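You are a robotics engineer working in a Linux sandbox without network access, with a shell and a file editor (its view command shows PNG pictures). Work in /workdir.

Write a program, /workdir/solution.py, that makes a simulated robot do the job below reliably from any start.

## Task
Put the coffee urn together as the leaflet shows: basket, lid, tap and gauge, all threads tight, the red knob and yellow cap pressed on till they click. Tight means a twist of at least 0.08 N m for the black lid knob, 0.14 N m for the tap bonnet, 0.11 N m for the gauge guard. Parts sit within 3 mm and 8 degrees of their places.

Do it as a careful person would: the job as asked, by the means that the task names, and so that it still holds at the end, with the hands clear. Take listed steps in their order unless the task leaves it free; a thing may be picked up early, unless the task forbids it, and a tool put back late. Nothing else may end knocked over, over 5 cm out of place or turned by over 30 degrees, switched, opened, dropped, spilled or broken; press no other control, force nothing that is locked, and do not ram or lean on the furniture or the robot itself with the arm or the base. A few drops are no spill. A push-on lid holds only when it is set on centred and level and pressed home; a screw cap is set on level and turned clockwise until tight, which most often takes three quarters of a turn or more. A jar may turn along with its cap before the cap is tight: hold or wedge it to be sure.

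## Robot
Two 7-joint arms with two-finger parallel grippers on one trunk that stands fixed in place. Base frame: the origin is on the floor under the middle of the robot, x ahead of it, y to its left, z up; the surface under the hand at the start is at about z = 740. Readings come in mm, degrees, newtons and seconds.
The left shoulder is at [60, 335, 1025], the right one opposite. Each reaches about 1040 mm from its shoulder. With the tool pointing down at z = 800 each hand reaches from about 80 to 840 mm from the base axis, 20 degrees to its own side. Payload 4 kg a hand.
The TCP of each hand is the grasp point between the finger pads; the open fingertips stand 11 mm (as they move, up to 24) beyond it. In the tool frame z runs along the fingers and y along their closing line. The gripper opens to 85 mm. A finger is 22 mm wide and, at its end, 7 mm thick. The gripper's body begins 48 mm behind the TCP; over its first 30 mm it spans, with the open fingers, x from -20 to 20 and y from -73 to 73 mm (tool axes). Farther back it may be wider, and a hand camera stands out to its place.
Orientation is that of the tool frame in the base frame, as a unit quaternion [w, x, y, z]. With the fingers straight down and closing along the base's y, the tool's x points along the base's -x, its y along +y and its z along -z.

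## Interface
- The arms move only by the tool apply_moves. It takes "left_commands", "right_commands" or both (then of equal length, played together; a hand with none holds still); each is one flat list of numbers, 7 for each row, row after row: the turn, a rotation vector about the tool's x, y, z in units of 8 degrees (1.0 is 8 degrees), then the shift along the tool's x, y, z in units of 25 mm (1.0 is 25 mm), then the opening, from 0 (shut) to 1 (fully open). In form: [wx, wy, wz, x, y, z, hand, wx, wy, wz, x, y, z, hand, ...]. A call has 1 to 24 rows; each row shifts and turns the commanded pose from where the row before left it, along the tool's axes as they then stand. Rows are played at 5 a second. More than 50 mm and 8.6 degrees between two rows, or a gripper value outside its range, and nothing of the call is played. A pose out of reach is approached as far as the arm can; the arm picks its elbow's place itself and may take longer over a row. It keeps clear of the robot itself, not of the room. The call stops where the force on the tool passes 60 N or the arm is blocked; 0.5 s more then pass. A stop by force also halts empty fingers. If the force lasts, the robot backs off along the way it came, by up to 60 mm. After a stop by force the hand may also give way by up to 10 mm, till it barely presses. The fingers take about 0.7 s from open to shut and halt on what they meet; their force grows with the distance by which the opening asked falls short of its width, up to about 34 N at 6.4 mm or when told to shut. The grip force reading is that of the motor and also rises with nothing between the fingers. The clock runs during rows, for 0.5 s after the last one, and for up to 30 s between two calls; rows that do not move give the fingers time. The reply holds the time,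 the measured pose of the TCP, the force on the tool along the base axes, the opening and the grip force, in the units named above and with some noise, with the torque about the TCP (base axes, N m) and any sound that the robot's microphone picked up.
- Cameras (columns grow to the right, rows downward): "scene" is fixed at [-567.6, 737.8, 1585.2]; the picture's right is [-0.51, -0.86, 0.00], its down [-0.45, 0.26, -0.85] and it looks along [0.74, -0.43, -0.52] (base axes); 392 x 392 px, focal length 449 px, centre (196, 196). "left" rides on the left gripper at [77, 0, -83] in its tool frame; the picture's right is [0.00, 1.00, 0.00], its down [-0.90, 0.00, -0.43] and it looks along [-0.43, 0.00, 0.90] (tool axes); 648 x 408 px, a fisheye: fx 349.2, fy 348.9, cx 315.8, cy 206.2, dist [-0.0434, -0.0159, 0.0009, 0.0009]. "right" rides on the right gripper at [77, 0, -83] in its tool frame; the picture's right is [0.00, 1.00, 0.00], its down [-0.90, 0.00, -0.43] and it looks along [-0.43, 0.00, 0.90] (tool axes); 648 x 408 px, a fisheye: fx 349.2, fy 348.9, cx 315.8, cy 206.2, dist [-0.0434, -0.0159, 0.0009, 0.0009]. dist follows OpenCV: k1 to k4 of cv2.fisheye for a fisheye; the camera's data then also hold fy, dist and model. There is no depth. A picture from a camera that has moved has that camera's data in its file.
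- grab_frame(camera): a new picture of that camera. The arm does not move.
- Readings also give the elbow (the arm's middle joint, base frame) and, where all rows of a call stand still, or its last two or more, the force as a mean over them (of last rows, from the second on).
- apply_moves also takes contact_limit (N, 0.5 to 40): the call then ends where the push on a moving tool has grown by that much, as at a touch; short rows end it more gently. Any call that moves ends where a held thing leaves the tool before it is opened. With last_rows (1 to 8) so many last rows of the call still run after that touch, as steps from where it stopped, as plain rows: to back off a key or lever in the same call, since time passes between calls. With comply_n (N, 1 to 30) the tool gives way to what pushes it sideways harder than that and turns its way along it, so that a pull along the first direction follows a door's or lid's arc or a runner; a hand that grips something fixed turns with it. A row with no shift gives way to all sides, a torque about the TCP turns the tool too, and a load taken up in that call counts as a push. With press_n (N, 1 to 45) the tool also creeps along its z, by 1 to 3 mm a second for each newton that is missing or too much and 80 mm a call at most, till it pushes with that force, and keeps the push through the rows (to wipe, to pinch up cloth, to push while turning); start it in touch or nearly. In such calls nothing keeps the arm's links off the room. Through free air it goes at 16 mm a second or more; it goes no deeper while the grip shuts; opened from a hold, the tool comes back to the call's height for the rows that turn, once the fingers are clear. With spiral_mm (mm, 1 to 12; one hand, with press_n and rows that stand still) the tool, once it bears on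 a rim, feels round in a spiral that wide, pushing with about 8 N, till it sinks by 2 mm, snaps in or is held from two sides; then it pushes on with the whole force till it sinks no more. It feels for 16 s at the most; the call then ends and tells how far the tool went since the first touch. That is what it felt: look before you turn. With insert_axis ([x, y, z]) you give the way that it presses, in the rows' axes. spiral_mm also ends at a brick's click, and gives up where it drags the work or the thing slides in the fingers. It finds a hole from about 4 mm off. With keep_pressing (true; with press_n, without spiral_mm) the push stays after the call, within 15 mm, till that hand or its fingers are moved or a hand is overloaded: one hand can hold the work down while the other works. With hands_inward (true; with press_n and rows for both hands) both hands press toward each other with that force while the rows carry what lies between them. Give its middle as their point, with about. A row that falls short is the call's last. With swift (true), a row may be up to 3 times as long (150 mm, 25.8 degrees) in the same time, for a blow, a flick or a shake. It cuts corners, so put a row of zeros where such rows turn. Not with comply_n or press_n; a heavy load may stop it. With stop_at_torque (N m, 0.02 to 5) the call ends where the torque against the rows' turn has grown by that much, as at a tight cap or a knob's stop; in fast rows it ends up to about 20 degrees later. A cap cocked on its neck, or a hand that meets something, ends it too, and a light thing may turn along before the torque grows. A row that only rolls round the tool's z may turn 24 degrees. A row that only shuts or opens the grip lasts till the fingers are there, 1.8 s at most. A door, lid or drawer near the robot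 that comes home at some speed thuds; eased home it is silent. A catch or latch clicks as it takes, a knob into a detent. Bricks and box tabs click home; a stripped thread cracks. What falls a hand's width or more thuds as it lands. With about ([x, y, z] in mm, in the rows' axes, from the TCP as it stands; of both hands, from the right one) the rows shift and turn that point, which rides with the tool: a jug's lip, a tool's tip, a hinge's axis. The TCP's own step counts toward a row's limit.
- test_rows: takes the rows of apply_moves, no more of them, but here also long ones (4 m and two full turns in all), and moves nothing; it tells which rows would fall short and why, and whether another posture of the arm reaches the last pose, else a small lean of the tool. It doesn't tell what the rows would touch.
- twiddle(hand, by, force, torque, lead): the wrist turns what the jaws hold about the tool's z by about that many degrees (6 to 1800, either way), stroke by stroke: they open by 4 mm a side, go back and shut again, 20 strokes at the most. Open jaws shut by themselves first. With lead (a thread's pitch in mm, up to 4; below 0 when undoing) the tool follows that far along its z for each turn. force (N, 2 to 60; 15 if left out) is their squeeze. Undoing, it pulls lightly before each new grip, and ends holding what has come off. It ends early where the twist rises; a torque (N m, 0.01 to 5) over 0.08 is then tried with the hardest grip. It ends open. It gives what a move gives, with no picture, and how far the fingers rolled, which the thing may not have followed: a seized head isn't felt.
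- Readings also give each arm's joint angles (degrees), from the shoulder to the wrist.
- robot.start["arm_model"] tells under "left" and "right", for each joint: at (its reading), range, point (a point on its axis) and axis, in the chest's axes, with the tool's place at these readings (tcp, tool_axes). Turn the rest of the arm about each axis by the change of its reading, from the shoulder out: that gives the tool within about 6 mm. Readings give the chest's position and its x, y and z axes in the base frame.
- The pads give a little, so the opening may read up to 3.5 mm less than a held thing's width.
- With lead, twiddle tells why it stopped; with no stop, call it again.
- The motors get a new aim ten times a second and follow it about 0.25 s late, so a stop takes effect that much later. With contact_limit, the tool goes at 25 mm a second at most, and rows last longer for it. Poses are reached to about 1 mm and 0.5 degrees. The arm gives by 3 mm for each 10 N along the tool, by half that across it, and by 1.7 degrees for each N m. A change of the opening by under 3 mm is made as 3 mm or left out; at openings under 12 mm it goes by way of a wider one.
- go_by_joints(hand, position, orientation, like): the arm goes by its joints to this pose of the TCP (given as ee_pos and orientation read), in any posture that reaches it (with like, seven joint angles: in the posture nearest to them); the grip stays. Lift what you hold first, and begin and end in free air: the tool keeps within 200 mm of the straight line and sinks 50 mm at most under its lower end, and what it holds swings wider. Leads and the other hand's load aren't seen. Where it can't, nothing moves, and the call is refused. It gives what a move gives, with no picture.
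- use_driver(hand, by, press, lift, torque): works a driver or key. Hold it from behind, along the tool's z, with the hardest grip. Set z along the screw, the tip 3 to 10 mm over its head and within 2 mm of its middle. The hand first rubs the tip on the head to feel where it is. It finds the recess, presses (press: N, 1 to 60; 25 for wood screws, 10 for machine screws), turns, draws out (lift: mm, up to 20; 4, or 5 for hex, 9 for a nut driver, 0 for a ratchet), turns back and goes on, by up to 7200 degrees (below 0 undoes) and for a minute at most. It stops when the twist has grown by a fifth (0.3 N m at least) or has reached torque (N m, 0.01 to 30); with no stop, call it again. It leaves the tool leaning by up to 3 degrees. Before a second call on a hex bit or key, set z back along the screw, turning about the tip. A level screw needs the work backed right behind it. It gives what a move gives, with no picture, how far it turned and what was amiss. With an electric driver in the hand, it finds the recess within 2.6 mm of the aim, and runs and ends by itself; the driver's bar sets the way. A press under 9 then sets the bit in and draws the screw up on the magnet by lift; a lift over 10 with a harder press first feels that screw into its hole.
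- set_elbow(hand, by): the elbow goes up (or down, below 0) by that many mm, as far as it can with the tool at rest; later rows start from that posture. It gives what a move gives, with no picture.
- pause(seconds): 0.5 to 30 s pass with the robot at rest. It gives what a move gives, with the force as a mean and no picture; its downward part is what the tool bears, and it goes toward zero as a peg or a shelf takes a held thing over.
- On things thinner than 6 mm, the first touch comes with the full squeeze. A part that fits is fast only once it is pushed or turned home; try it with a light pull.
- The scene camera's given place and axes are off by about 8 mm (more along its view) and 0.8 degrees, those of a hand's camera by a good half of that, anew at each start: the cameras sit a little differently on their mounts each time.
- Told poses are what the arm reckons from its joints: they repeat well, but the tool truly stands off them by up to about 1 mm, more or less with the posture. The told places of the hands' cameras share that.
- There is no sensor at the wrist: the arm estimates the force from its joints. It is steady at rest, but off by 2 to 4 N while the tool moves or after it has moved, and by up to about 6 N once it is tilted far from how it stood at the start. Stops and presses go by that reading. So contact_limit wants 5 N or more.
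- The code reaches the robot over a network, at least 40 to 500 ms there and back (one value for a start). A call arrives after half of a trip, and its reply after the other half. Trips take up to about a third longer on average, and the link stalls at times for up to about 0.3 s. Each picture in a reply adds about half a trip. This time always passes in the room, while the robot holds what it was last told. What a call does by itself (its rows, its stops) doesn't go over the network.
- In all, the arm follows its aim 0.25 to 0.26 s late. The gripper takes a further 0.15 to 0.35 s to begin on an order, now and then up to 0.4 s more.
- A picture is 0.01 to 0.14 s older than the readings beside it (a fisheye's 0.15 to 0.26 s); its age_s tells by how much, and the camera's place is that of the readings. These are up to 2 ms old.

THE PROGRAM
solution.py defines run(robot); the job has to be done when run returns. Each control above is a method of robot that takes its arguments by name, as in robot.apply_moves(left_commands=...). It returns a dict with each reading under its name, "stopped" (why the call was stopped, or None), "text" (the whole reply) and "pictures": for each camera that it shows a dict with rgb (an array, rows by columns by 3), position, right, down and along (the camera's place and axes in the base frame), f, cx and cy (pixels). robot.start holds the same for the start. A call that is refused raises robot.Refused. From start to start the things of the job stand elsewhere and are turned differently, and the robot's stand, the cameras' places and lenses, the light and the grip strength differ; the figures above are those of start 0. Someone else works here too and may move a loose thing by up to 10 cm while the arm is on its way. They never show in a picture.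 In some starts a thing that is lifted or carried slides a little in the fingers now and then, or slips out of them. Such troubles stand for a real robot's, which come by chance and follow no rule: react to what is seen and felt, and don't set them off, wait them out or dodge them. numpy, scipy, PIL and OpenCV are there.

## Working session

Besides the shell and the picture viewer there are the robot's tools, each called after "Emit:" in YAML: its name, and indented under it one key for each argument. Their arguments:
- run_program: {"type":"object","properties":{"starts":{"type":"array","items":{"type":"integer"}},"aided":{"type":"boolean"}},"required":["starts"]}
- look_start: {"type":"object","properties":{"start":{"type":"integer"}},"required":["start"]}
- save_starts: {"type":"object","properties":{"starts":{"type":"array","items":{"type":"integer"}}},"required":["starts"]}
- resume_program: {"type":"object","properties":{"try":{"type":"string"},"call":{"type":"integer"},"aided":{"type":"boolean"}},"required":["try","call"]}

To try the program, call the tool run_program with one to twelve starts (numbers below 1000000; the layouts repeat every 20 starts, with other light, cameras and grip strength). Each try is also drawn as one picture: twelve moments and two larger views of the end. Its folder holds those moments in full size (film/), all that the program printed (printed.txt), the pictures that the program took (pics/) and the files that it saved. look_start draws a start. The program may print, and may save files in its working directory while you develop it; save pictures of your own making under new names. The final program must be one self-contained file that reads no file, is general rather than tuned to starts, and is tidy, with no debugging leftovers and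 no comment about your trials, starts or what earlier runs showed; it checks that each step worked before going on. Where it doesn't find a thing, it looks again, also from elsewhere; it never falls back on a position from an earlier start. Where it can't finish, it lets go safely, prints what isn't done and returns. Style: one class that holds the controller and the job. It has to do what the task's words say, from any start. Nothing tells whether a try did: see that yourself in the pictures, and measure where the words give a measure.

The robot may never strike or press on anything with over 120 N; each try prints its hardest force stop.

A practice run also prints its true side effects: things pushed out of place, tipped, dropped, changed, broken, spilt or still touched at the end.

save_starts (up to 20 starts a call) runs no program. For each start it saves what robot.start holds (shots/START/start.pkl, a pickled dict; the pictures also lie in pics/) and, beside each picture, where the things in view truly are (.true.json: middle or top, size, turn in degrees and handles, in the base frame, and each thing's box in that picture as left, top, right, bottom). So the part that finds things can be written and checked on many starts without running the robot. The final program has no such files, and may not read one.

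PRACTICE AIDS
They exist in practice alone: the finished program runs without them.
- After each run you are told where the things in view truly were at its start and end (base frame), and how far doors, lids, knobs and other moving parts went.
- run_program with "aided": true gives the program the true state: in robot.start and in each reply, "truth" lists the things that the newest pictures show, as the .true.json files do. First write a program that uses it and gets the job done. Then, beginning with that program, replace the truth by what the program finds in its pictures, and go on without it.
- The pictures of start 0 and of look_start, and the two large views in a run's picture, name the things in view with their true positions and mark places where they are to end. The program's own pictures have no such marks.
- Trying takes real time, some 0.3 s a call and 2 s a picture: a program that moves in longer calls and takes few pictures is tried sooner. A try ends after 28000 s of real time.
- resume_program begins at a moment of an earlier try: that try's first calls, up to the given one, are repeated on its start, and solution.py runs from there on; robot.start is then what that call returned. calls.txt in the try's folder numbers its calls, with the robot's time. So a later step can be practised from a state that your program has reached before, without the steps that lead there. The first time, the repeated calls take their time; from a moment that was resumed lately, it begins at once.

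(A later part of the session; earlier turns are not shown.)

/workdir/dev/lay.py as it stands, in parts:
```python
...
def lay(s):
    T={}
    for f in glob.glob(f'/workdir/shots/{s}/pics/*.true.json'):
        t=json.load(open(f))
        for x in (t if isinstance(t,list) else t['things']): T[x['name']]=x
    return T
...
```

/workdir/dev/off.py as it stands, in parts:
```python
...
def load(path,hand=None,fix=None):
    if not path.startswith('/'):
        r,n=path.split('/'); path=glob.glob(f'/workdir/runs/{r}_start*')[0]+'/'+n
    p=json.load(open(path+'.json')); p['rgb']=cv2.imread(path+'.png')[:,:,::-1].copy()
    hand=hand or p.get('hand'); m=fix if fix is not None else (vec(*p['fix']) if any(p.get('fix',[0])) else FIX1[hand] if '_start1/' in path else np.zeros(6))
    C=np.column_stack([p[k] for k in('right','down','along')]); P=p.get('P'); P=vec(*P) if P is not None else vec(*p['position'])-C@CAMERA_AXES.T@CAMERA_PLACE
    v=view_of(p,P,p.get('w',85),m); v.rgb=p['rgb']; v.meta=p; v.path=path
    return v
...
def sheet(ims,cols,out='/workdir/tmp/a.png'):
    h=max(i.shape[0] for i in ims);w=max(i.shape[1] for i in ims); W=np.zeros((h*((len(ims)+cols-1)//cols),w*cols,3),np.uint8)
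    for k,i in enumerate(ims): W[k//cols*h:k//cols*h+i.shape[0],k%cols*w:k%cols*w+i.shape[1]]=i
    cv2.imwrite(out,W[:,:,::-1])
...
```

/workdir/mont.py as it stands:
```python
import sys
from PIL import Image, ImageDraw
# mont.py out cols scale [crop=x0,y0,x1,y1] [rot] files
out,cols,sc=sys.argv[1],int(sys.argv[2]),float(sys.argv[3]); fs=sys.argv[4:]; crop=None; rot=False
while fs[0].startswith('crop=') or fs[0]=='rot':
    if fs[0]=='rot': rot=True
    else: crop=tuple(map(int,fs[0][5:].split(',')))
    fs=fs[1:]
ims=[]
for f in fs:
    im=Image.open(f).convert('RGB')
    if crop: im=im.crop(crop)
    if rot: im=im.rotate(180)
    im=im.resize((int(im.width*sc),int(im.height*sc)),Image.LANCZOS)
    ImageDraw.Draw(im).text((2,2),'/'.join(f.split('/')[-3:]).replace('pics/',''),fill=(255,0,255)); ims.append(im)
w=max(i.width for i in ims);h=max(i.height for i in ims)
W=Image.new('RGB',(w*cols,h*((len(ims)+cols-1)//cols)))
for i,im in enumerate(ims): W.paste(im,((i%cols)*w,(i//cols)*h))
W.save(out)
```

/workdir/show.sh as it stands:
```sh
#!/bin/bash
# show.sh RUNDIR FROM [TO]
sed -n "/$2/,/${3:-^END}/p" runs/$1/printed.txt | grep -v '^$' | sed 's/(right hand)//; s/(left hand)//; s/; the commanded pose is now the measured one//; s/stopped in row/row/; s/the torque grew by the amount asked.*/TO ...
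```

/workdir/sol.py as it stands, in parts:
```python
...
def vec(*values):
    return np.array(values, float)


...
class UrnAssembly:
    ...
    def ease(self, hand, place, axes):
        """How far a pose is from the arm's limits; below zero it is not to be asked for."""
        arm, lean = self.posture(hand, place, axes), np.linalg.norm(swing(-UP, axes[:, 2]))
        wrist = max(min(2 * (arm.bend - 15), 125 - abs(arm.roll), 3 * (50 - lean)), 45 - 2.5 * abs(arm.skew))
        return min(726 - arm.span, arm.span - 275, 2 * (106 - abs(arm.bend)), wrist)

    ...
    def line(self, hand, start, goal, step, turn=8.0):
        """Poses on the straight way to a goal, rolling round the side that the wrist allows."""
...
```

```bash
cd /workdir; for s in 86 88 ; do echo "#### $s"; W=210 ./show.sh 035_start$s '^== gauge' | grep -v '^ shut\|^ lifted\|^ confirm' | head -60; done
```

```text
#### 86
== gauge guard
 found 0.53 [ 519.6 -532.77 752.85] [-0.84 -0.54 -0.03] true [520.0, -535.0, 753.0] tilt 92 z[735.0, 771.0]
 grips [417, 16, 1, 147, 51, 50, 1]
 hover gauge guard [ 574.74 -498.58 755.13] 0.66 [-0.14 -0.89 0. ] 212.39824374222815 0
 down [ 0.66 -1.17 -0.02] t=261.0 r [ 495.9 -550.4 765.4] hd -147.8 F [1.4 2.2 0.4] Tz -0.03 w 36.3 0.1 
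 held [-94.35 0. 10.03] 20.9
 TRUE INHAND gauge guard [-0.05 1.05 0.04] tilt 70 t 272.8
 grip gauge guard 0.58 0.58 [0. 0. 0.] 0.0
 TRUE INHAND gauge guard [-0.15 1.31 0.42] tilt 70 t 281.0
 grip gauge guard 0.6 0.6 [0. 0. 0.] 0.0
 TRUE INHAND gauge guard [ 0.12 0.68 -0.3 ] tilt 70 t 287.7
 grip gauge guard 0.52 0.56 [ -0.54 0. -10.1 ] -5.9999999999426
 set down 22.727042168803777 [ 760. -279.12 745. ] [0. 0. 1.] -175.43596741385647 [ 7.33 -91.85 0. ]
 pitched [ 746.49 -280.2 875.28] [21.5, 71.4, 24.0, 114.4, -8.8, -92.7, -23.0] swivel -23
 found 0.73 [ 760.97 -277.52 805.5 ] [0. 0. 1.] true [761.0, -279.0, 805.0] z[740.0, 871.0]
 grips [113, 0, 0, 1]
 hover gauge guard [ 762.4 -278.31 740. ] 0.56 [ 1.43 -0.79 0. ] 0.0 -15
 down [-0.34 -0.89 -0.5 ] t=324.2 r [ 756.9 -279.2 877.6] hd -0.1 F [ 0.4 2.2 -0.2] Tz 0.13 w 37.6 0.0 
 held [-30.14 -0. 134.37] 20.9
 STOP row 8 : the arm was blocked 330.5 w 85.1 20.9
SETBACK the right arm was stopped on its way (row 8 : the arm was blocked)
TAKEN
 STOP row 3 : the arm was blocked 334.0 w 85.1 20.9
SETBACK the right arm was stopped on its way (row 3 : the arm was blocked)
TAKEN
 STOP row 3 : the arm was blocked (forearm on something outside) 337.4 w 85.1 20.9
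SETBACK the right arm was stopped on its way (row 3 : the arm was blocked (forearm on something outside))
 STOP row 3 : the arm was blocked 338.9 w 85.1 20.9
Traceback (most recent call last):
 File "solution.py", line 1788, in run
 j.park('right'); print('END'+'\n'*2500)
 ~~~~~~^^^^^^^^^
 File "solution.py", line 918, in park
 self.travel(hand, vec(400, 400 * SIDE[hand], 1080), facing(0))
 ~~~~~~~~~~~^^^^^^^^^^^^^^^^^^^^^^^^^^^^^^^^^^^^^^^^^^^^^^^^^^^
 File "solution.py", line 1723, in g
 r=f(self,*a,**k)
 File "solution.py", line 912, in travel
 raise Setback(f"the {hand} arm was stopped on its way ({stop})")
<run_path>.Setback: the right arm was stopped on its way (row 3 : the arm was blocked)
#### 88
== gauge guard
 found 0.50 [ 632.33 -534.2 752.85] [ 1. -0.05 -0.03] true [632.0, -533.0, 753.0] tilt 92 z[735.0, 771.0]
 grips [595, 0, 214, 6, 219, 150, 172]
 hover gauge guard [ 567.46 -530.3 755.13] 0.57 [0.51 0.59 0. ] 357.09989723079946 0
 down [-1.22 -0.04 -0.22] t=121.3 r [ 660.4 -534.9 765.2] hd -2.9 F [ 0.2 -0.6 0.6] Tz 0.05 w 36.1 0.1 
 held [-93.03 0. 10.26] 20.7
 TRUE INHAND gauge guard [-0.92 -0.71 -0.6 ] tilt 70 t 128.7
 grip gauge guard 0.45 0.49 [-0.64 0. -3.31] -1.999999999942692
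 TRUE INHAND gauge guard [-1.46 -0.24 0.01] tilt 70 t 134.3
 grip gauge guard 0.57 0.57 [0. 0. 0.] 0.0
 TRUE INHAND gauge guard [-1.47 -0.55 -0.16] tilt 70 t 139.1
 grip gauge guard 0.53 0.53 [-0.64 0. -3.31] -1.999999999942692
 set down 34.0 [655.95 -29.27 760.1 ] [ 0.37 -0.93 -0.03] -68.45063678245133 [ 0. -0. 0.]
 found 0.53 [683.15 -89.17 752.85] [ 0.35 -0.94 -0.03] true [681.0, -88.0, 752.0] tilt 92 z[731.0, 774.0]
 grips [139, 2, 4, 22, 9, 2, 19]
 hover gauge guard [659. -26.84 755.13] 0.55 [-1.18 1.03 0. ] 290.53 0
 down [ 0.15 -0.73 -0.02] t=175.5 r [ 692.6 -115.7 765.4] hd -69.6 F [-0.7 -0.6 1.3] Tz -0.03 w 37.5 0.0 
 held [-95. 0. 10.27] 19.1
 TRUE INHAND gauge guard [-0.09 -1.19 -0.31] tilt 70 t 184.5
 grip gauge guard 0.54 0.56 [ 0.36 0. -3.31] -1.9999999999426923
 TRUE INHAND gauge guard [ 0.04 -0.9 -0.46] tilt 70 t 190.1
 grip gauge guard 0.65 0.65 [ 0.36 0. -3.31] -1.9999999999426923
 TRUE INHAND gauge guard [-0.48 -1.13 0.11] tilt 70 t 195.0
 grip gauge guard 0.54 0.52 [ 0.36 0. -3.31] -1.9999999999426923
 set down 34.0 [652.18 -95.46 760.13] [ 0.73 -0.68 -0.03] -43.067641360631896 [ 0. -0. 0.]
 found 0.54 [ 700.99 -142.05 752.85] [ 0.74 -0.68 -0.03] true [699.0, -141.0, 752.0] tilt 92 z[730.0, 774.0]
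 grips [493, 1, 16, 8, 181, 178, 18]
 hover gauge guard [651.37 -97.94 755.13] 0.59 [-1.44 -0.2 0. ] 317.397632214539 0
 down [ 0.65 0.15 -0.12] t=230.8 r [ 721.3 -161.7 765.3] hd -42.5 F [-1.3 -0.4 1.8] Tz -0.02 w 37.3 0.1 
 held [-94.65 0. 10.1 ] 19.1
 TRUE INHAND gauge guard [-1.34 -1.07 -0.13] tilt 71 t 238.9
 grip gauge guard 0.51 0.56 [ 0.37 0. -3.3 ] -1.9999999999426923
 TRUE INHAND gauge guard [-0.99 -0.67 0.52] tilt 71 t 244.6
 grip gauge guard 0.61 0.64 [ 0.37 0. -3.3 ] -1.9999999999426923
 TRUE INHAND gauge guard [-1.48 -1.06 0.29] tilt 71 t 249.6
 grip gauge guard 0.51 0.51 [0. 0. 0.] 0.0
 set down 34.0 [678.73 -53.25 760.14] [ 0.32 -0.95 -0.04] -71.04226333109186 [ 0. -0. 0.]
 found 0.53 [ 701.2 -115.67 752.85] [ 0.33 -0.94 -0.03] true [700.0, -114.0, 752.0] tilt 92 z[730.0, 775.0]
 grips [143, 2, 4, 6, 9, 3, 4]
 hover gauge guard [678.58 -53.17 755.13] 0.56 [-1.32 0.6 0. ] 288.99889503711375 0
 down [-0.61 -0.35 0.18] t=285.4 r [ 709.1 -142.5 765.6] hd -71.0 F [-0.7 -1.5 0.9] Tz 0.08 w 37.3 0.0 
 held [-94.36 -0. 10.77] 19.1
 TRUE INHAND gauge guard [-0.87 -0.29 0.48] tilt 70 t 294.1
 grip gauge guard 0.54 0.53 [ 0.34 0. -3.29] -1.9999999999426927
 TRUE INHAND gauge guard [-0.32 -0.71 0.9 ] tilt 70 t 299.3
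 grip gauge guard 0.64 0.61 [ 0.34 0. -3.29] -1.9999999999426927
 TRUE INHAND gauge guard [-0.75 -0.63 -0.03] tilt 70 t 303.9
 grip gauge guard 0.54 0.52 [ 0.34 0. -3.29] -1.9999999999426927
 set down 34.0 [ 721.27 -177.07 760.08] [-0.32 0.95 -0.03] 108.95773666890814 [ 0. -0. 0.]
 found 0.58 [ 700.88 -114.49 752.85] [-0.33 0.95 -0.03] true [699.0, -113.0, 752.0] tilt 92 z[730.0, 775.0]
 grips [186, 4, 2, 7, 18, 14, 2]
 hover gauge guard [ 722.25 -175.44 755.13] 0.54 [0.07 0.96 0. ] 108.98770210918076 0
 down [-0.65 -0.21 0.28] t=340.6 r [690.4 -86.7 765.7] hd 109.2 F [0.1 0. 1.5] Tz 0.11 w 37.3 0.0 
 held [-94.27 0. 10.57] 19.1
 TRUE INHAND gauge guard [-1.51 -0.86 0.61] tilt 71 t 352.1
 grip gauge guard 0.49 0.51 [-0.18 0. -6.66] -3.9999999999426574
 TRUE INHAND gauge guard [-1.16 -0.32 -0.57] tilt 71 t 357.4
 grip gauge guard 0.61 0.61 [0. 0. 0.] 0.0
 TRUE INHAND gauge guard [-1.04 -0.86 0.82] tilt 71 t 362.1
 grip gauge guard 0.52 0.52 [0. 0. 0.] 0.0
```

```bash
cd /workdir && for s in 87 89 ; do echo "#### $s"; W=210 ./show.sh 035_start$s '^== gauge' | grep -v '^ shut\|^ lifted\|^ confirm' | head -40; done
```

```text
#### 87
== gauge guard
 found 0.43 [ 534.14 -350.08 757.85] [-0.96 0.29 -0.03] true [534.0, -348.0, 758.0] tilt 92 z[740.0, 776.0]
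 grips [288, 213, 1, 231, 111, 142, 1]
 hover gauge guard [ 595.35 -372.4 760.13] 0.21 [-1.53 -3.65 0. ] -16.580578125337016 0
 down [ 0.87 0.18 -0.32] t=115.8 r [ 506.9 -342.1 770.1] hd -16.4 F [0.1 0.1 0.2] Tz -0.01 w 36.0 0.1 
 held [93.43 0. 9.78] 20.8
 TRUE INHAND gauge guard [ 0.16 -0.88 0.39] tilt 114 t 123.5
 grip gauge guard 0.34 0.35 [-0.38 0. -3.26] 1.9999999999426927
 set down 4.0 [ 802.47 -102.62 760.16] [-0.95 -0.3 -0.04] 17.37920342998263 [ 0. -0. 0.]
 found 0.62 [ 740.98 -126.11 752.85] [-0.96 -0.29 -0.03] true [741.0, -125.0, 752.0] tilt 92 z[731.0, 774.0]
 grips [1, 260, 1, 314, 1, 259, 310]
 pitched [ 705.7 -136.77 809.23] [39.7, 55.9, 34.1, 112.3, 20.8, -42.0, -39.8] swivel -27
 hover gauge guard [ 803.51 -107.18 755.13] 0.56 [-0.13 0.01 0. ] 16.802390703051028 -55.0
 down [-0.26 -0.78 0.17] t=151.5 r [ 705.2 -137.2 764.4] hd 16.9 F [1.7 1.2 1.2] Tz -0.1 w 37.6 0.0 
 held [52. -0. 89.15] 19.5
 ELBOW raised right 156.9
 TRUE INHAND gauge guard [-1.17 -0.48 0.14] tilt 59 t 160.8
 grip gauge guard 0.39 0.47 [-1.9 0. 2.59] -1.9999999999426907
 set down 4.0 [680. -97.17 745. ] [0. 0. 1.] -99.01350416257719 [36.94 -5.86 0. ]
 pitched [ 677.99 -109.86 883.78] [-1.9, 50.8, -10.6, 71.2, -34.8, 54.7, -83.3] swivel 9
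 found 0.74 [679.69 -98.24 805.5 ] [0. 0. 1.] true [679.0, -97.0, 805.0] z[740.0, 871.0]
 grips [0, 0, 0, 4]
 hover gauge guard [680.11 -98.08 740. ] 0.52 [0.42 0.16 0. ] 0.0 0.0
 down [-0.11 -0.12 -0.42] t=191.6 r [680. -98.2 878.5] hd -0.5 F [ 0.1 0. -0.4] Tz 0.04 w 37.6 0.1 
 held [ 0.39 -0. 138.5 ] 20.0
TAKEN
 TRUE INHAND gauge guard [-1.52 -1.19 0.84] tilt 21 t 198.4
 grip gauge guard 0.48 0.51 [-4.21 0. 0.94] -1.9999999999426927
 set down 4.0 [ 700.01 -297.3 745.03] [-0. 0. 1.] -86.61739182071776 [ 0. -0. 0.]
 STOP row 14 : the arm was blocked (forearm on something outside) 204.3 w 85.1 19.2
SETBACK the right arm was stopped on its way (row 14 : the arm was blocked (forearm on something outside))
TAKEN
 TRUE INHAND gauge guard [-2.45 -0.97 0.25] tilt 21 t 209.5
 grip gauge guard 0.49 0.55 [-4.2 0. 0.94] -1.9999999999426927
 set down 4.0 [ 700.01 -297.3 745.03] [-0. 0. 1.] -86.61739182071776 [ 0. -0. 0.]
 STOP row 14 : the arm was blocked (forearm on something outside) 215.5 w 85.1 19.2
SETBACK the right arm was stopped on its way (row 14 : the arm was blocked (forearm on something outside))
TAKEN
 TRUE INHAND gauge guard [-2.24 -0.4 -0.1 ] tilt 21 t 221.0
 grip gauge guard 0.5 0.54 [-4.2 0. 0.94] -1.9999999999426927
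#### 89
== gauge guard
 survey water spreader [0.78, 0.21, 0.11, 0.11]
 survey seat cup [0.78, 0.04, 0.02, 0.01]
 survey red tap knob [0.62, 0.01, 0.0, 0.0]
 survey gauge cap [0.75, 0.02, 0.02, 0.01]
 survey gauge seal [0.64, 0.09, 0.07, 0.07]
 survey tap bonnet [0.83, 0.52, 0.29, 0.09]
 survey black lid knob [0.81, 0.22, 0.18, 0.13]
 survey tap stem [0.63, 0.24, 0.21, 0.18]
 survey wide basket spring [0.74, 0.25, 0.21, 0.18]
 survey gauge tube [0.37, 0.21, 0.11, 0.11]
 survey gauge guard [0.32, 0.3, 0.23, 0.23]
 survey narrow tap spring [0.48, 0.34, 0.17, 0.15]
 found 0.34 [ 617.16 -418.73 757.85] [ 0.29 -0.96 -0.03] true [615.0, -418.0, 760.0] tilt 90 z[745.0, 776.0]
 grips [407, 7, 62, 72, 139, 8, 73]
 hover gauge guard [ 598.76 -360.25 760.13] 0.20 [ 0.46 -4.21 0. ] 286.7414631942791 0
 down [ 0.89 0.25 22.48] t=204.1 r [ 626. -450.5 792.9] hd -73.2 F [-1.7 -0.3 2.8] Tz -0.03 w 36.0 0.1 row 5 : TOUCH
SETBACK something is in the fingers' way at the gauge guard
 survey water spreader [0.76, 0.2, 0.11, 0.11]
 survey seat cup [0.79, 0.04, 0.02, 0.01]
 survey red tap knob [0.63, 0.01, 0.0, 0.0]
 survey gauge cap [0.78, 0.04, 0.02, 0.02]
 survey gauge seal [0.65, 0.09, 0.08, 0.05]
 survey tap bonnet [0.82, 0.52, 0.11, 0.07]
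 survey black lid knob [0.81, 0.21, 0.16, 0.13]
 survey tap stem [0.62, 0.22, 0.19, 0.18]
 survey wide basket spring [0.71, 0.25, 0.2, 0.14]
 survey gauge tube [0.37, 0.21, 0.11, 0.11]
 survey gauge guard [0.34, 0.24, 0.2, 0.16]
 survey narrow tap spring [0.56, 0.35, 0.18, 0.18]
 survey water spreader [0.78, 0.15, 0.12, 0.12]
 survey seat cup [0.76, 0.04, 0.02, 0.02]
 survey red tap knob [0.61, 0.01, 0.01, 0.0]
 survey gauge cap [0.74, 0.02, 0.02, 0.02]
 survey gauge seal [0.65, 0.13, 0.1, 0.08]
 survey tap bonnet [0.8, 0.49, 0.31, 0.09]
 survey black lid knob [0.81, 0.22, 0.18, 0.11]
 survey tap stem [0.58, 0.18, 0.17, 0.13]
 survey wide basket spring [0.7, 0.28, 0.23, 0.18]
 survey gauge tube [0.49, 0.14, 0.13, 0.13]
```

```bash
cd /workdir && ls runs/035_start86/film runs/035_start87/film; tail -12 runs/035_start86/calls.txt | cut -c1-200; python3 mont.py tmp/a.png 2 1 $(ls runs/035_start86/film/* | tail -2) $(ls runs/035_start87/film/* | tail -2)
```

```text
runs/035_start86/film:
00_0s.png
01_32s.png
02_48s.png
03_68s.png
04_87s.png
05_139s.png
06_161s.png
07_190s.png
08_231s.png
09_273s.png
10_304s.png
11_339s.png

runs/035_start87/film:
00_0s.png
01_15s.png
02_35s.png
03_46s.png
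04_57s.png
05_69s.png
06_119s.png
07_135s.png
08_157s.png
09_181s.png
10_216s.png
11_229s.png
144 324.2 s apply_moves
145 325.8 s apply_moves
146 326.8 s apply_moves
147 328.2 s apply_moves
148 330.5 s apply_moves
149 331.7 s apply_moves
150 332.6 s apply_moves
151 334.0 s apply_moves
152 335.1 s apply_moves
153 336.1 s apply_moves
154 337.4 s apply_moves
155 338.9 s apply_moves
```

View /workdir/runs/035_start86/film.png

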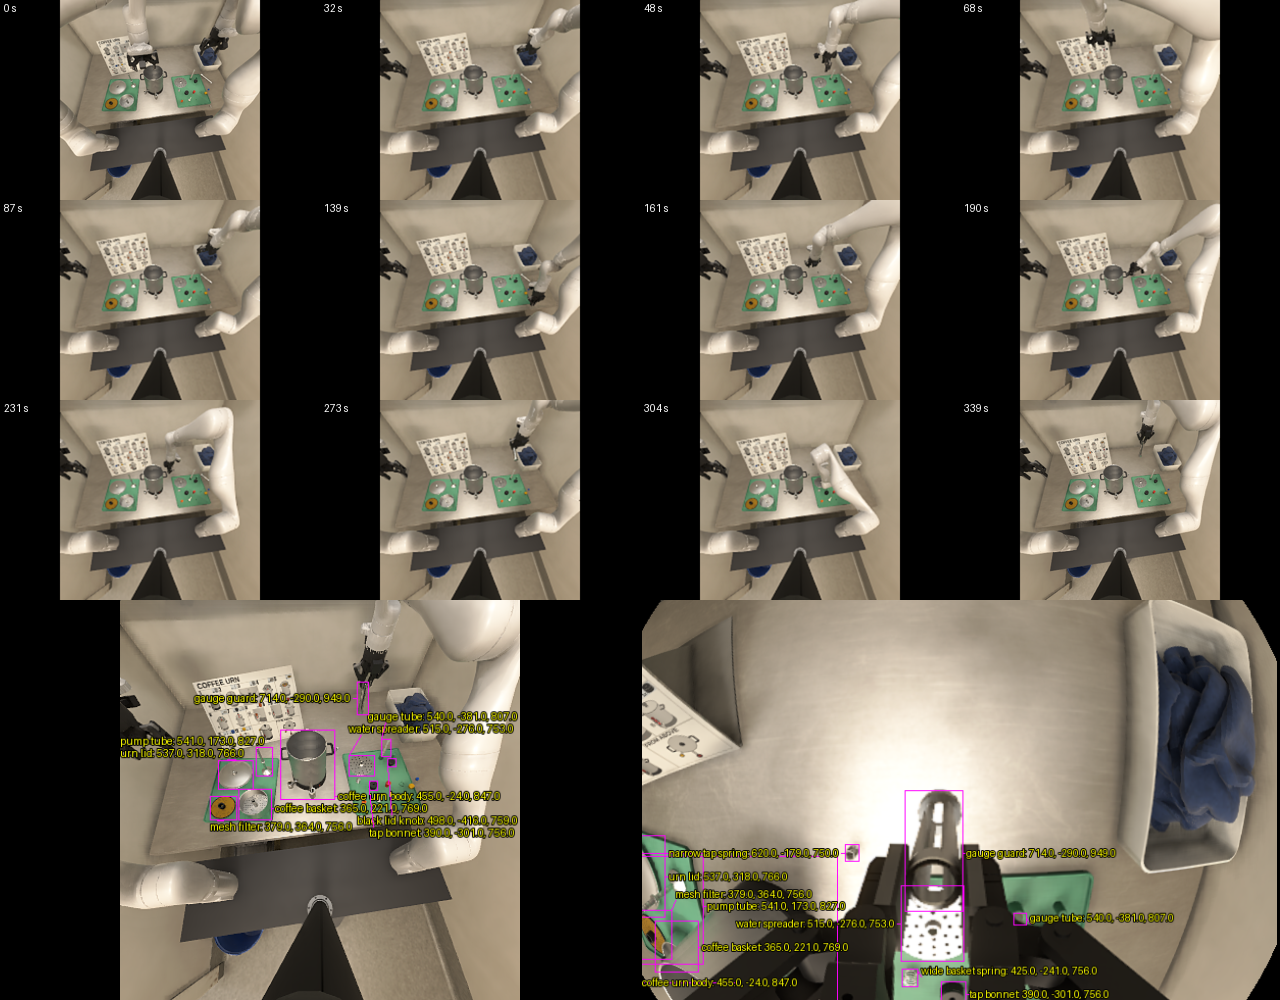

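```bash
cd /workdir && ls shots/6/pics; python3 mont.py tmp/a.png 3 1.1 shots/6/pics/*scene.png shots/7/pics/*scene.png shots/0/pics/*scene.png shots/15/pics/*scene.png shots/8/pics/*scene.png shots/12/pics/*scene.png; python3 -c "
import json,glob
for s in (6,7,0): print(json.load(open(glob.glob(f'shots/{s}/pics/*scene.json')[0])))"
```

```text
000_left.json
000_left.png
000_left.true.json
000_right.json
000_right.png
000_right.true.json
000_scene.json
000_scene.png
000_scene.true.json
{'position': [12.6, -7.3, 1477.6], 'right': [-0.105, -0.9945, 0.0], 'down': [-0.8792, 0.0928, -0.4674], 'along': [0.4648, -0.0491, -0.884], 'f': 203.0, 'cx': 196.0, 'cy': 196.0, 'age_s': 0.118}
{'position': [24.2, 5.5, 1489.5], 'right': [0.0685, -0.9977, 0.0], 'down': [-0.7972, -0.0547, -0.6012], 'along': [0.5998, 0.0412, -0.7991], 'f': 196.7, 'cx': 196.0, 'cy': 196.0, 'age_s': 0.049}
{'position': [-567.6, 737.8, 1585.2], 'right': [-0.5056, -0.8628, 0.0], 'down': [-0.4498, 0.2636, -0.8533], 'along': [0.7362, -0.4314, -0.5214], 'f': 449.2, 'cx': 196.0, 'cy': 196.0, 'age_s': 0.112}
```

View /workdir/tmp/a.png

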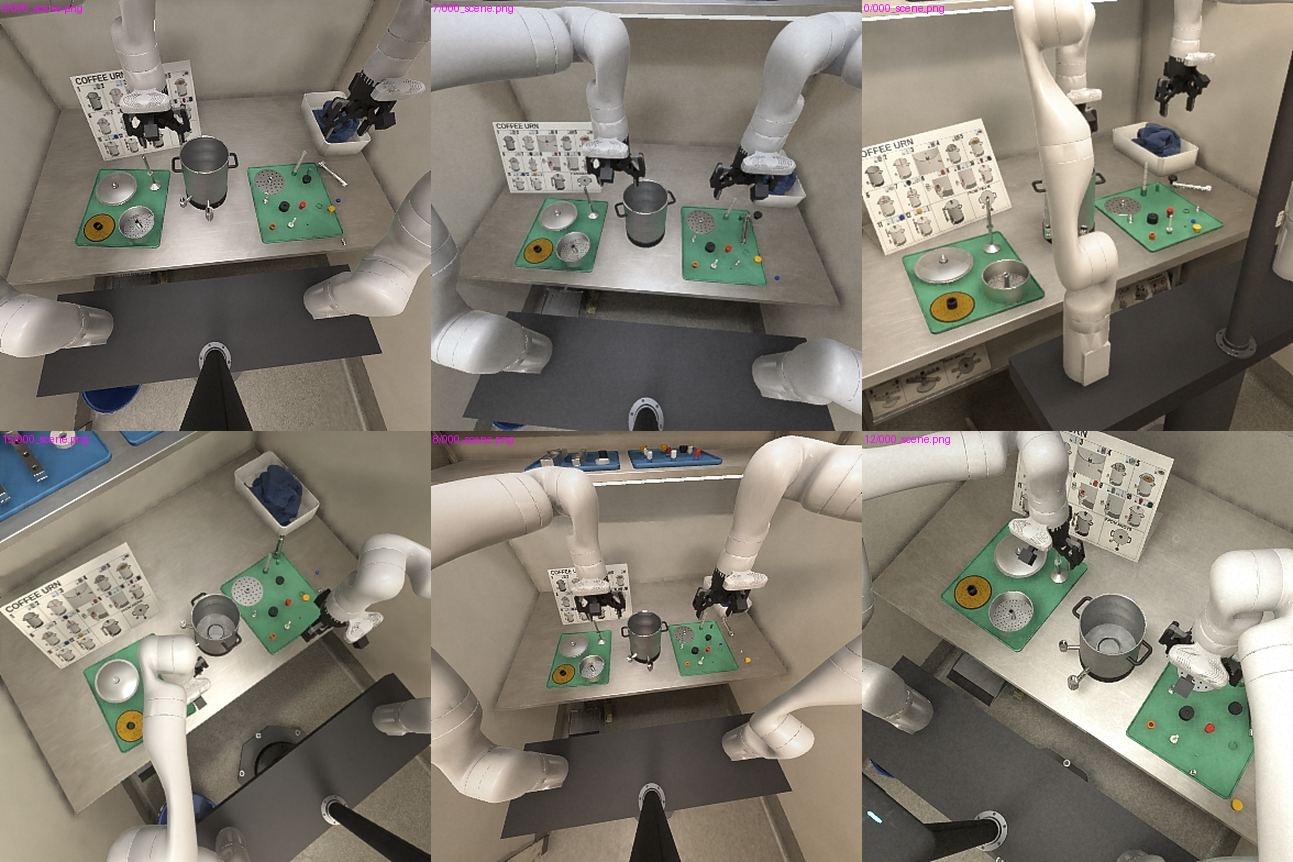

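```bash
cd /workdir && cat > tmp/t.py <<'EOF'
from off import *
from lay import lay
ims=[]
for s in range(20):
    T=lay(s); cx=T['seat cup']['centre'][0]
    p=json.load(open(f'shots/{s}/pics/000_scene.json')); im=cv2.imread(f'shots/{s}/pics/000_scene.png')[:,:,::-1].copy()
    C=np.column_stack([p[k] for k in('right','down','along')]); E=vec(*p['position'])
    # resample: rows = elevation angle about the y axis, columns = y on the plane x=cx+350
    Z,Y=np.meshgrid(np.arange(1500,1100,-2.),np.arange(700,-700,-5.),indexing='ij')
    q=(np.stack([cx+350+0*Y,Y,Z],-1)-E)@C; px=(q[...,:2]/q[...,2:]*p['f']+[p['cx'],p['cy']]).astype(np.float32)
    r=cv2.remap(im,px,None,cv2.INTER_LINEAR)
    for z in range(1150,1500,50): cv2.line(r,(0,(1500-z)//2),(12,(1500-z)//2),(255,0,0)); cv2.putText(r,str(z),(14,(1500-z)//2+4),0,.33,(255,255,0))
    cv2.putText(r,'%d cam %d %d'%(s,E[0]-cx,E[2]),(100,12),0,.45,(0,255,255)); ims.append(r); print(s,cx,T['seat cup']['centre'][1],end=' | ')
sheet(ims,5)
EOF
PYTHONPATH=dev:$PYTHONPATH python3 tmp/t.py
```

```text
0 365.0 -91.0 | 1 415.0 -241.0 | 2 415.0 -191.0 | 3 465.0 -191.0 | 4 365.0 -141.0 | 5 415.0 -291.0 | 6 315.0 -241.0 | 7 365.0 -141.0 | 8 415.0 -241.0 | 9 415.0 -241.0 | 10 515.0 -241.0 | 11 465.0 -141.0 | 12 365.0 -191.0 | 13 365.0 -241.0 | 14 365.0 -191.0 | 15 515.0 -191.0 | 16 515.0 -191.0 | 17 415.0 -241.0 | 18 429.0 -188.0 | 19 415.0 -191.0 | 
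```

View /workdir/tmp/a.png

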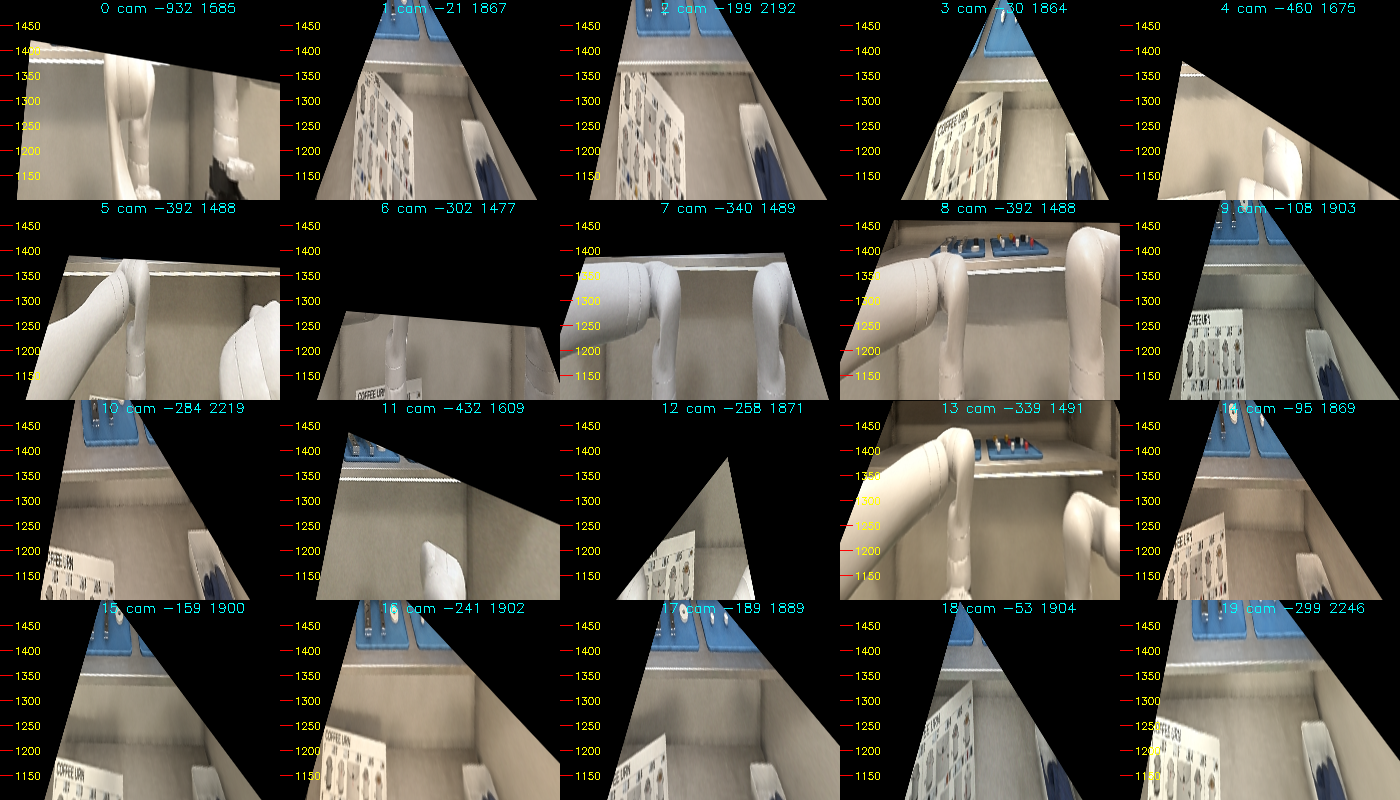

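```bash
cd /workdir
W=190 ./show.sh 035_start89 '^== gauge' | grep -v '^ shut\|^ lifted\|^ survey [^g]\|survey gauge [^g]' | head -50; echo; W=190 ./show.sh 035_start95 '^== ' | grep -v '^ shut\|^ lifted\|^ survey' | head -50
```

```text
== gauge guard
 confirm [0.32, -0.05, -0.08]
 confirm [-0.08, 0.03, 0.14]
 confirm [0.08, -0.05]
 confirm [-0.04, 0.09, -0.02]
 survey gauge guard [0.32, 0.3, 0.23, 0.23]
 confirm [0.33, -0.08, -0.05]
 found 0.34 [ 617.16 -418.73 757.85] [ 0.29 -0.96 -0.03] true [615.0, -418.0, 760.0] tilt 90 z[745.0, 776.0]
 grips [407, 7, 62, 72, 139, 8, 73]
 hover gauge guard [ 598.76 -360.25 760.13] 0.20 [ 0.46 -4.21 0. ] 286.7414631942791 0
 down [ 0.89 0.25 22.48] t=204.1 r [ 626. -450.5 792.9] hd -73.2 F [-1.7 -0.3 2.8] Tz -0.03 w 36.0 0.1 row 5 : TOUCH
SETBACK something is in the fingers' way at the gauge guard
 confirm [0.27, -0.04]
 survey gauge guard [0.34, 0.24, 0.2, 0.16]
 confirm [0.29, -0.05]
 confirm [-0.06, -0.06, -0.05]
 confirm [-0.04, -0.04, -0.05]
 confirm [0.04, -0.03, -0.01]
 survey gauge guard [0.34, 0.3, 0.21, 0.2]
 confirm [0.29, -0.05, -0.05]
 found 0.37 [ 616.64 -418.45 757.85] [ 0.29 -0.96 -0.03] true [615.0, -418.0, 760.0] tilt 90 z[745.0, 776.0]
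 grips [421, 23, 76, 87, 155, 23, 88]
 hover gauge guard [ 599.38 -360.5 760.13] 0.18 [ 1.59 -4.74 0. ] 286.73538718481797 0
 down [ 4.23 1.08 21.88] t=349.4 r [ 629.7 -450. 792.3] hd -72.8 F [-1.9 -0.7 2.7] Tz 0.0 w 37.2 0.1 row 5 : TOUCH
SETBACK something is in the fingers' way at the gauge guard
 confirm [0.21, -0.05]
 survey gauge guard [0.32, 0.22, 0.2, 0.17]
 confirm [-0.05, 0.01]
 confirm [0.05, -0.06, -0.05]
 confirm [-0.04, -0.04, 0.1]
 STOP row 2 : the arm was blocked (hand on something outside) 432.6 w 85.3 84.8
 confirm [0.08, 0.01, 0.06]
 survey gauge guard [0.35, 0.31, 0.23, 0.22]
 confirm [-0.05, -0.01, -0.05]
 confirm [0.01, 0.02, 0.02]
 confirm [0.05, -0.05]
 STOP row 2 : FORCE
 confirm [0.11, 0.11]
 survey gauge guard [0.36, 0.24, 0.21, 0.19]
 confirm [0.22, -0.05, 0.01]
 found 0.36 [ 616.79 -418.36 757.85] [ 0.28 -0.96 -0.03] true [615.0, -418.0, 760.0] tilt 90 z[744.0, 776.0]
 grips [436, 39, 91, 103, 169, 38, 103]
 hover gauge guard [ 597.05 -353.83 760.13] 0.28 [-1.2 1.76 0. ] 286.45479358274895 20
 down [ 1.44 -0.33 21.26] t=582.6 r [ 626.5 -450.2 794. ] hd -73.4 F [-0.6 -0.7 0.8] Tz -0.06 w 37.2 0.7 row 5 : TOUCH
SETBACK something is in the fingers' way at the gauge guard
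END

== narrow tap spring
 confirm [0.56, -0.17, -0.01]
 found 0.57 [ 556.44 -458.76 746.8 ] [-0.02 1. 0. ] true [557.0, -459.0, 746.0] tilt 90 z[737.0, 755.0]
 grips [177, 510, 3, 7, 7, 3, 10, 162, 162, 10, 55, 3, 3, 55]
 hover narrow tap spring [ 557.12 -468.66 746.8 ] 0.64 [ 0.51 -0.15 0. ] -88.99685313406994 0
 down [ 0.51 -0.19 0.01] t=116.2 r [ 557.6 -459.1 765.6] hd -88.7 F [-1.3 0.2 -0.8] Tz 0.15 w 29.2 0.0 
 held [ 9.57 0. 18.79] 12.5
 TRUE INHAND narrow tap spring [1.16 0.64 0.4 ] tilt 68 t 124.8
 grip narrow tap spring 0.17 0.17 [ 1. 0. -0.] 0.0
 TRUE INHAND narrow tap spring [1.51 0.13 0.38] tilt 68 t 127.3
 grip narrow tap spring 0.08 0.08 [ 1. 0. -0.] 0.0
 TRUE INHAND narrow tap spring [1.54 0.56 1.26] tilt 68 t 129.7
 grip narrow tap spring 0.17 0.17 [0. 0. 0.] 0.0
 set down 35.025997808438134 [ 629.74 -312.67 751.83] [-1. -0.04 -0. ] 2.2448770255764585 [ 0. -0. 0.]
 confirm [0.39]
 found 0.45 [ 620.06 -313.54 751.8 ] [ 1. -0.08 0. ] true [621.0, -313.0, 751.0] tilt 90 z[742.0, 760.0]
 grips [530, 25, 244, 9, 9, 244, 249, 12, 12, 249, 220, 89, 89, 220]
 pitched [ 602.44 -312.17 814.33] [21.2, 49.5, 19.2, 136.3, -2.1, -57.2, -18.2] swivel -13
 hover narrow tap spring [ 629.94 -313.54 751.8 ] 0.45 [0.16 0.76 0. ] -4.464759567514974 -55.0
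 down [-0.59 -0.52 -0.83] t=152.3 r [ 602. -312.9 768.5] hd -4.6 F [-2.8 0.5 0.7] Tz 0.3 w 28.0 0.2 
 held [ 2.29 -0. 32.45] 22.8
 TRUE INHAND narrow tap spring [0.81 0.27 0.98] tilt 123 t 159.2
 TRUE MOVED red tap knob [ 585. -316. 760.] -> [582.0, -304.0, 1047.0] tilt 33 z[1028.0, 1066.0] t 159.2
 grip narrow tap spring 0.25 0.25 [0. 0. 0.] 0.0
 set down 10.36 [ 580. -188.05 745. ] [ 0. -0. 1.] 135.78032373288403 [-24.34 -25.02 0. ]
 pitched [ 568.04 -176.41 795.36] [34.4, 46.7, -2.4, 101.0, 59.6, 43.5, 50.9] swivel 3
 TRUE MOVED red tap knob [ 582. -304. 1047.] -> [550.0, -155.0, 758.0] tilt 102 z[744.0, 773.0] t 181.6
 confirm [0.71, 0.23]
 found 0.82 [ 580.8 -188.52 754.75] [0. 0. 1.] true [582.0, -188.0, 755.0] tilt 180 z[745.0, 765.0]
 grips [2, 2, 7, 17]
 hover narrow tap spring [ 580.59 -187.83 745. ] 0.65 [-0.21 0.69 0. ] -30.0 0.0
 down [-0.49 -0.17 0.31] t=190.9 r [ 580.1 -188. 778.4] hd -29.9 F [ 0.4 -2.4 -0.2] Tz 0.17 w 29.2 0.1 
 held [ 0.42 -0. 33.4 ] 13.5
TAKEN
 TRUE INHAND narrow tap spring [ 1.45 0.36 -0.18] tilt 158 t 199.3
 grip narrow tap spring 0.4 0.4 [0. 0. 0.] 0.0
 set down 5.474147 [ 620.01 -363.03 745.02] [-0. -0. 1.] 57.132727781720135 [ 0. -0. 0.]
END
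```

```bash
cd /workdir && W=190 ./show.sh 035_start92 '^== ' | grep -v '^ shut\|^ lifted\|^ survey\|^ grip \|INHAND\|confirm' | head -50; ls runs/035_start89/*.png | sed -n 24,60p | xargs -n1 basename | tr '\n' ' '
```

```text
== gauge guard
 found 0.45 [ 536.77 -387.11 757.85] [ 0.87 0.5 -0.03] true [537.0, -386.0, 758.0] tilt 92 z[740.0, 776.0]
 grips [325, 58, 176, 61, 281, 92, 33]
 hover gauge guard [ 483.2 -422.94 760.13] 0.16 [ 3.23 -3.28 0. ] -150.18 20
 down [ 0.48 0.61 16.16] t=124.6 r [ 560.6 -378.6 788.9] hd -150.1 F [-1.3 1. -0.6] Tz 0.07 w 36.5 0.1 row 6 : TOUCH
SETBACK something is in the fingers' way at the gauge guard
 TRUE MOVED gauge guard [ 537. -386. 758.] -> [534.0, -381.0, 757.0] tilt 92 z[735.0, 780.0] t 135.6
 SURVEY MISS narrow tap spring [605, 1, 435, 188]
 SURVEY MISS narrow tap spring [605, 1, 214, 587]
 found 0.41 [ 535.08 -382.82 757.85] [ 0.88 0.48 -0.03] true [534.0, -381.0, 757.0] tilt 92 z[735.0, 780.0]
 grips [339, 77, 196, 78, 304, 112, 49]
 hover gauge guard [ 476.68 -412.37 760.13] 0.23 [-1.04 1.99 0. ] -151.19222737720406 20
 down [ 0.61 0.19 -0.04] t=282.7 r [ 555. -369.9 772.7] hd -151.1 F [ 0. 0.4 -1.9] Tz -0.15 w 36.0 0.1 
 held [ 87.98 0. -18.85] 19.2
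 set down 9.0 [612.65 -8.81 760.16] [ 0.42 -0.91 -0.04] 114.69646021894573 [-18.17 -8.36 0. ]
 found 0.54 [639.85 -68.79 752.85] [ 0.42 -0.91 -0.03] true [640.0, -68.0, 752.0] tilt 92 z[730.0, 775.0]
 grips [139, 2, 4, 7, 11, 2, 4]
 hover gauge guard [611.76 -8.79 755.13] 0.60 [-0.48 0.65 0. ] 294.9447062005945 0
 down [ 0.14 0.84 -0.62] t=328.3 r [651.7 -93.4 764.8] hd -65.1 F [0.8 0. 0.4] Tz -0.07 w 37.6 0.1 
 held [-93.57 0. 9.57] 19.2
 set down 25.493173178684387 [700. -93.27 745. ] [-0. -0. 1.] -159.3085445836159 [ 32.53 -86.12 0. ]
 pitched [687.91 -97.84 874.54] [37.6, 71.6, 22.9, 117.7, -9.6, -96.0, -22.7] swivel -23
 TRUE MOVED water spreader [ 565. -226. 753.] -> [560.0, -227.0, 753.0] z[745.0, 761.0] t 368.1
 TRUE MOVED seat cup [ 365. -191. 754.] -> [360.0, -194.0, 754.0] z[745.0, 763.0] t 368.1
 TRUE MOVED tap stem [ 365. -256. 776.] -> [361.0, -259.0, 776.0] z[745.0, 807.0] t 368.1
 TRUE MOVED narrow tap spring [ 321. -333. 755.] -> [317.0, -336.0, 755.0] z[745.0, 765.0] t 368.1
 TRUE MOVED gauge tube [ 590. -331. 807.] -> [586.0, -332.0, 807.0] z[745.0, 869.0] t 368.1
 TRUE MOVED black lid knob [ 515. -346. 759.] -> [511.0, -348.0, 759.0] z[745.0, 773.0] t 368.1
 TRUE MOVED tap bonnet [ 440. -251. 756.] -> [435.0, -253.0, 756.0] z[745.0, 768.0] t 368.1
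 TRUE MOVED red tap knob [ 435. -316. 760.] -> [431.0, -318.0, 760.0] z[745.0, 776.0] t 368.1
 found 0.77 [698.93 -92.6 805.5 ] [0. 0. 1.] true [699.0, -92.0, 805.0] z[740.0, 871.0]
 grips [7, 0, 0, 3]
 hover gauge guard [699.8 -92.89 740. ] 0.65 [ 0.87 -0.29 0. ] 0.0 0.0
 down [-0.9 0.49 -0.02] t=378.0 r [698.9 -92.4 878.9] hd 0.5 F [0.1 0.3 0.5] Tz -0.21 w 37.1 0.2 
 held [ 0.61 0. 138.9 ] 20.8
TAKEN
 set down 4.0 [599.95 -93.15 745.03] [ 0. -0. 1.] -65.88469690370415 [ 0. -0. 0.]
END
024_over_right.png 025_find_gauge_guard.png 026_find_gauge_guard.png 027_find_gauge_guard.png 028_find_gauge_guard.png 029_find_gauge_guard.png 030_find_gauge_guard.png 031_find_gauge_guard.png 032_find_gauge_guard.png 033_over_right.png 034_over_right.png 035_over_right.png 036_over_right.png 037_over_right.png 038_over_right.png 039_cal_right.png 040_cal_right.png 041_hover_gauge_guard.png 042_find_gauge_guard.png 043_find_gauge_guard.png 044_over_right.png 045_over_right.png 046_over_right.png 047_over_right.png 048_over_right.png 049_over_right.png 050_cal_right.png 051_cal_right.png 052_cal_right.png 053_cal_right.png 054_cal_right.png 055_cal_right.png 056_cal_right.png 057_cal_right.png 058_over_right.png 059_over_right.png 060_over_right.png 
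```

```bash
cd /workdir && python3 mont.py tmp/a.png 2 1 runs/035_start89/039_*.png runs/035_start89/040_*.png runs/035_start89/041_*.png $(ls runs/035_start92/*hover*.png | head -1); grep -l '"t": 4[23][0-9]' runs/035_start89/0*.json | xargs -n1 basename | tr '\n' ' '; python3 - <<'EOF'
import json,glob
for f in sorted(glob.glob('/workdir/runs/035_start89/[0-9]*.json')):
    p=json.load(open(f))
    if 415<p['t']<540: print(f[-22:],p['t'],[round(x) for x in p['P']])
EOF
grep -n "STOP" runs/035_start89/printed.txt
```

```text
079_cal_right.json 080_cal_right.json 081_cal_right.json 082_cal_right.json t89/078_cal_right.json 416.1 [231, -504, 943]
t89/079_cal_right.json 420.7 [332, -365, 943]
t89/080_cal_right.json 422.4 [285, -455, 943]
t89/081_cal_right.json 429.4 [678, -595, 917]
t89/082_cal_right.json 432.6 [633, -662, 919]
89/083_over_right.json 440.2 [453, -180, 1022]
89/084_over_right.json 442.1 [547, -180, 1004]
89/085_over_right.json 443.9 [635, -180, 994]
89/086_over_right.json 447.2 [635, -390, 995]
89/087_over_right.json 449.1 [548, -390, 1006]
89/088_over_right.json 450.9 [453, -390, 1023]
t89/089_cal_right.json 482.8 [502, -473, 924]
t89/090_cal_right.json 484.6 [582, -412, 923]
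t89/091_cal_right.json 493.3 [730, 156, 916]
t89/092_cal_right.json 496.2 [779, 70, 916]
t89/093_cal_right.json 506.5 [296, -405, 944]
t89/094_cal_right.json 508.4 [230, -481, 944]
t89/095_cal_right.json 515.6 [692, -608, 918]
t89/096_cal_right.json 518.4 [653, -662, 920]
89/097_over_right.json 525.7 [384, -250, 1022]
89/098_over_right.json 527.5 [478, -250, 1005]
89/099_over_right.json 529.4 [565, -250, 995]
89/100_over_right.json 532.7 [565, -459, 995]
89/101_over_right.json 534.5 [477, -459, 1005]
89/102_over_right.json 537.5 [384, -460, 1022]
92:      STOP stopped in row 2 (right hand): the arm was blocked (hand on something outside); the commanded pose is now the measured one 432.6 w 85.3 84.8
109:      STOP stopped in row 2 (right hand): the force on the tool passed its limit at 65 N (the readings are from after the stop); the commanded pose is now the measured one 518.4 w 85.3 85.3
```

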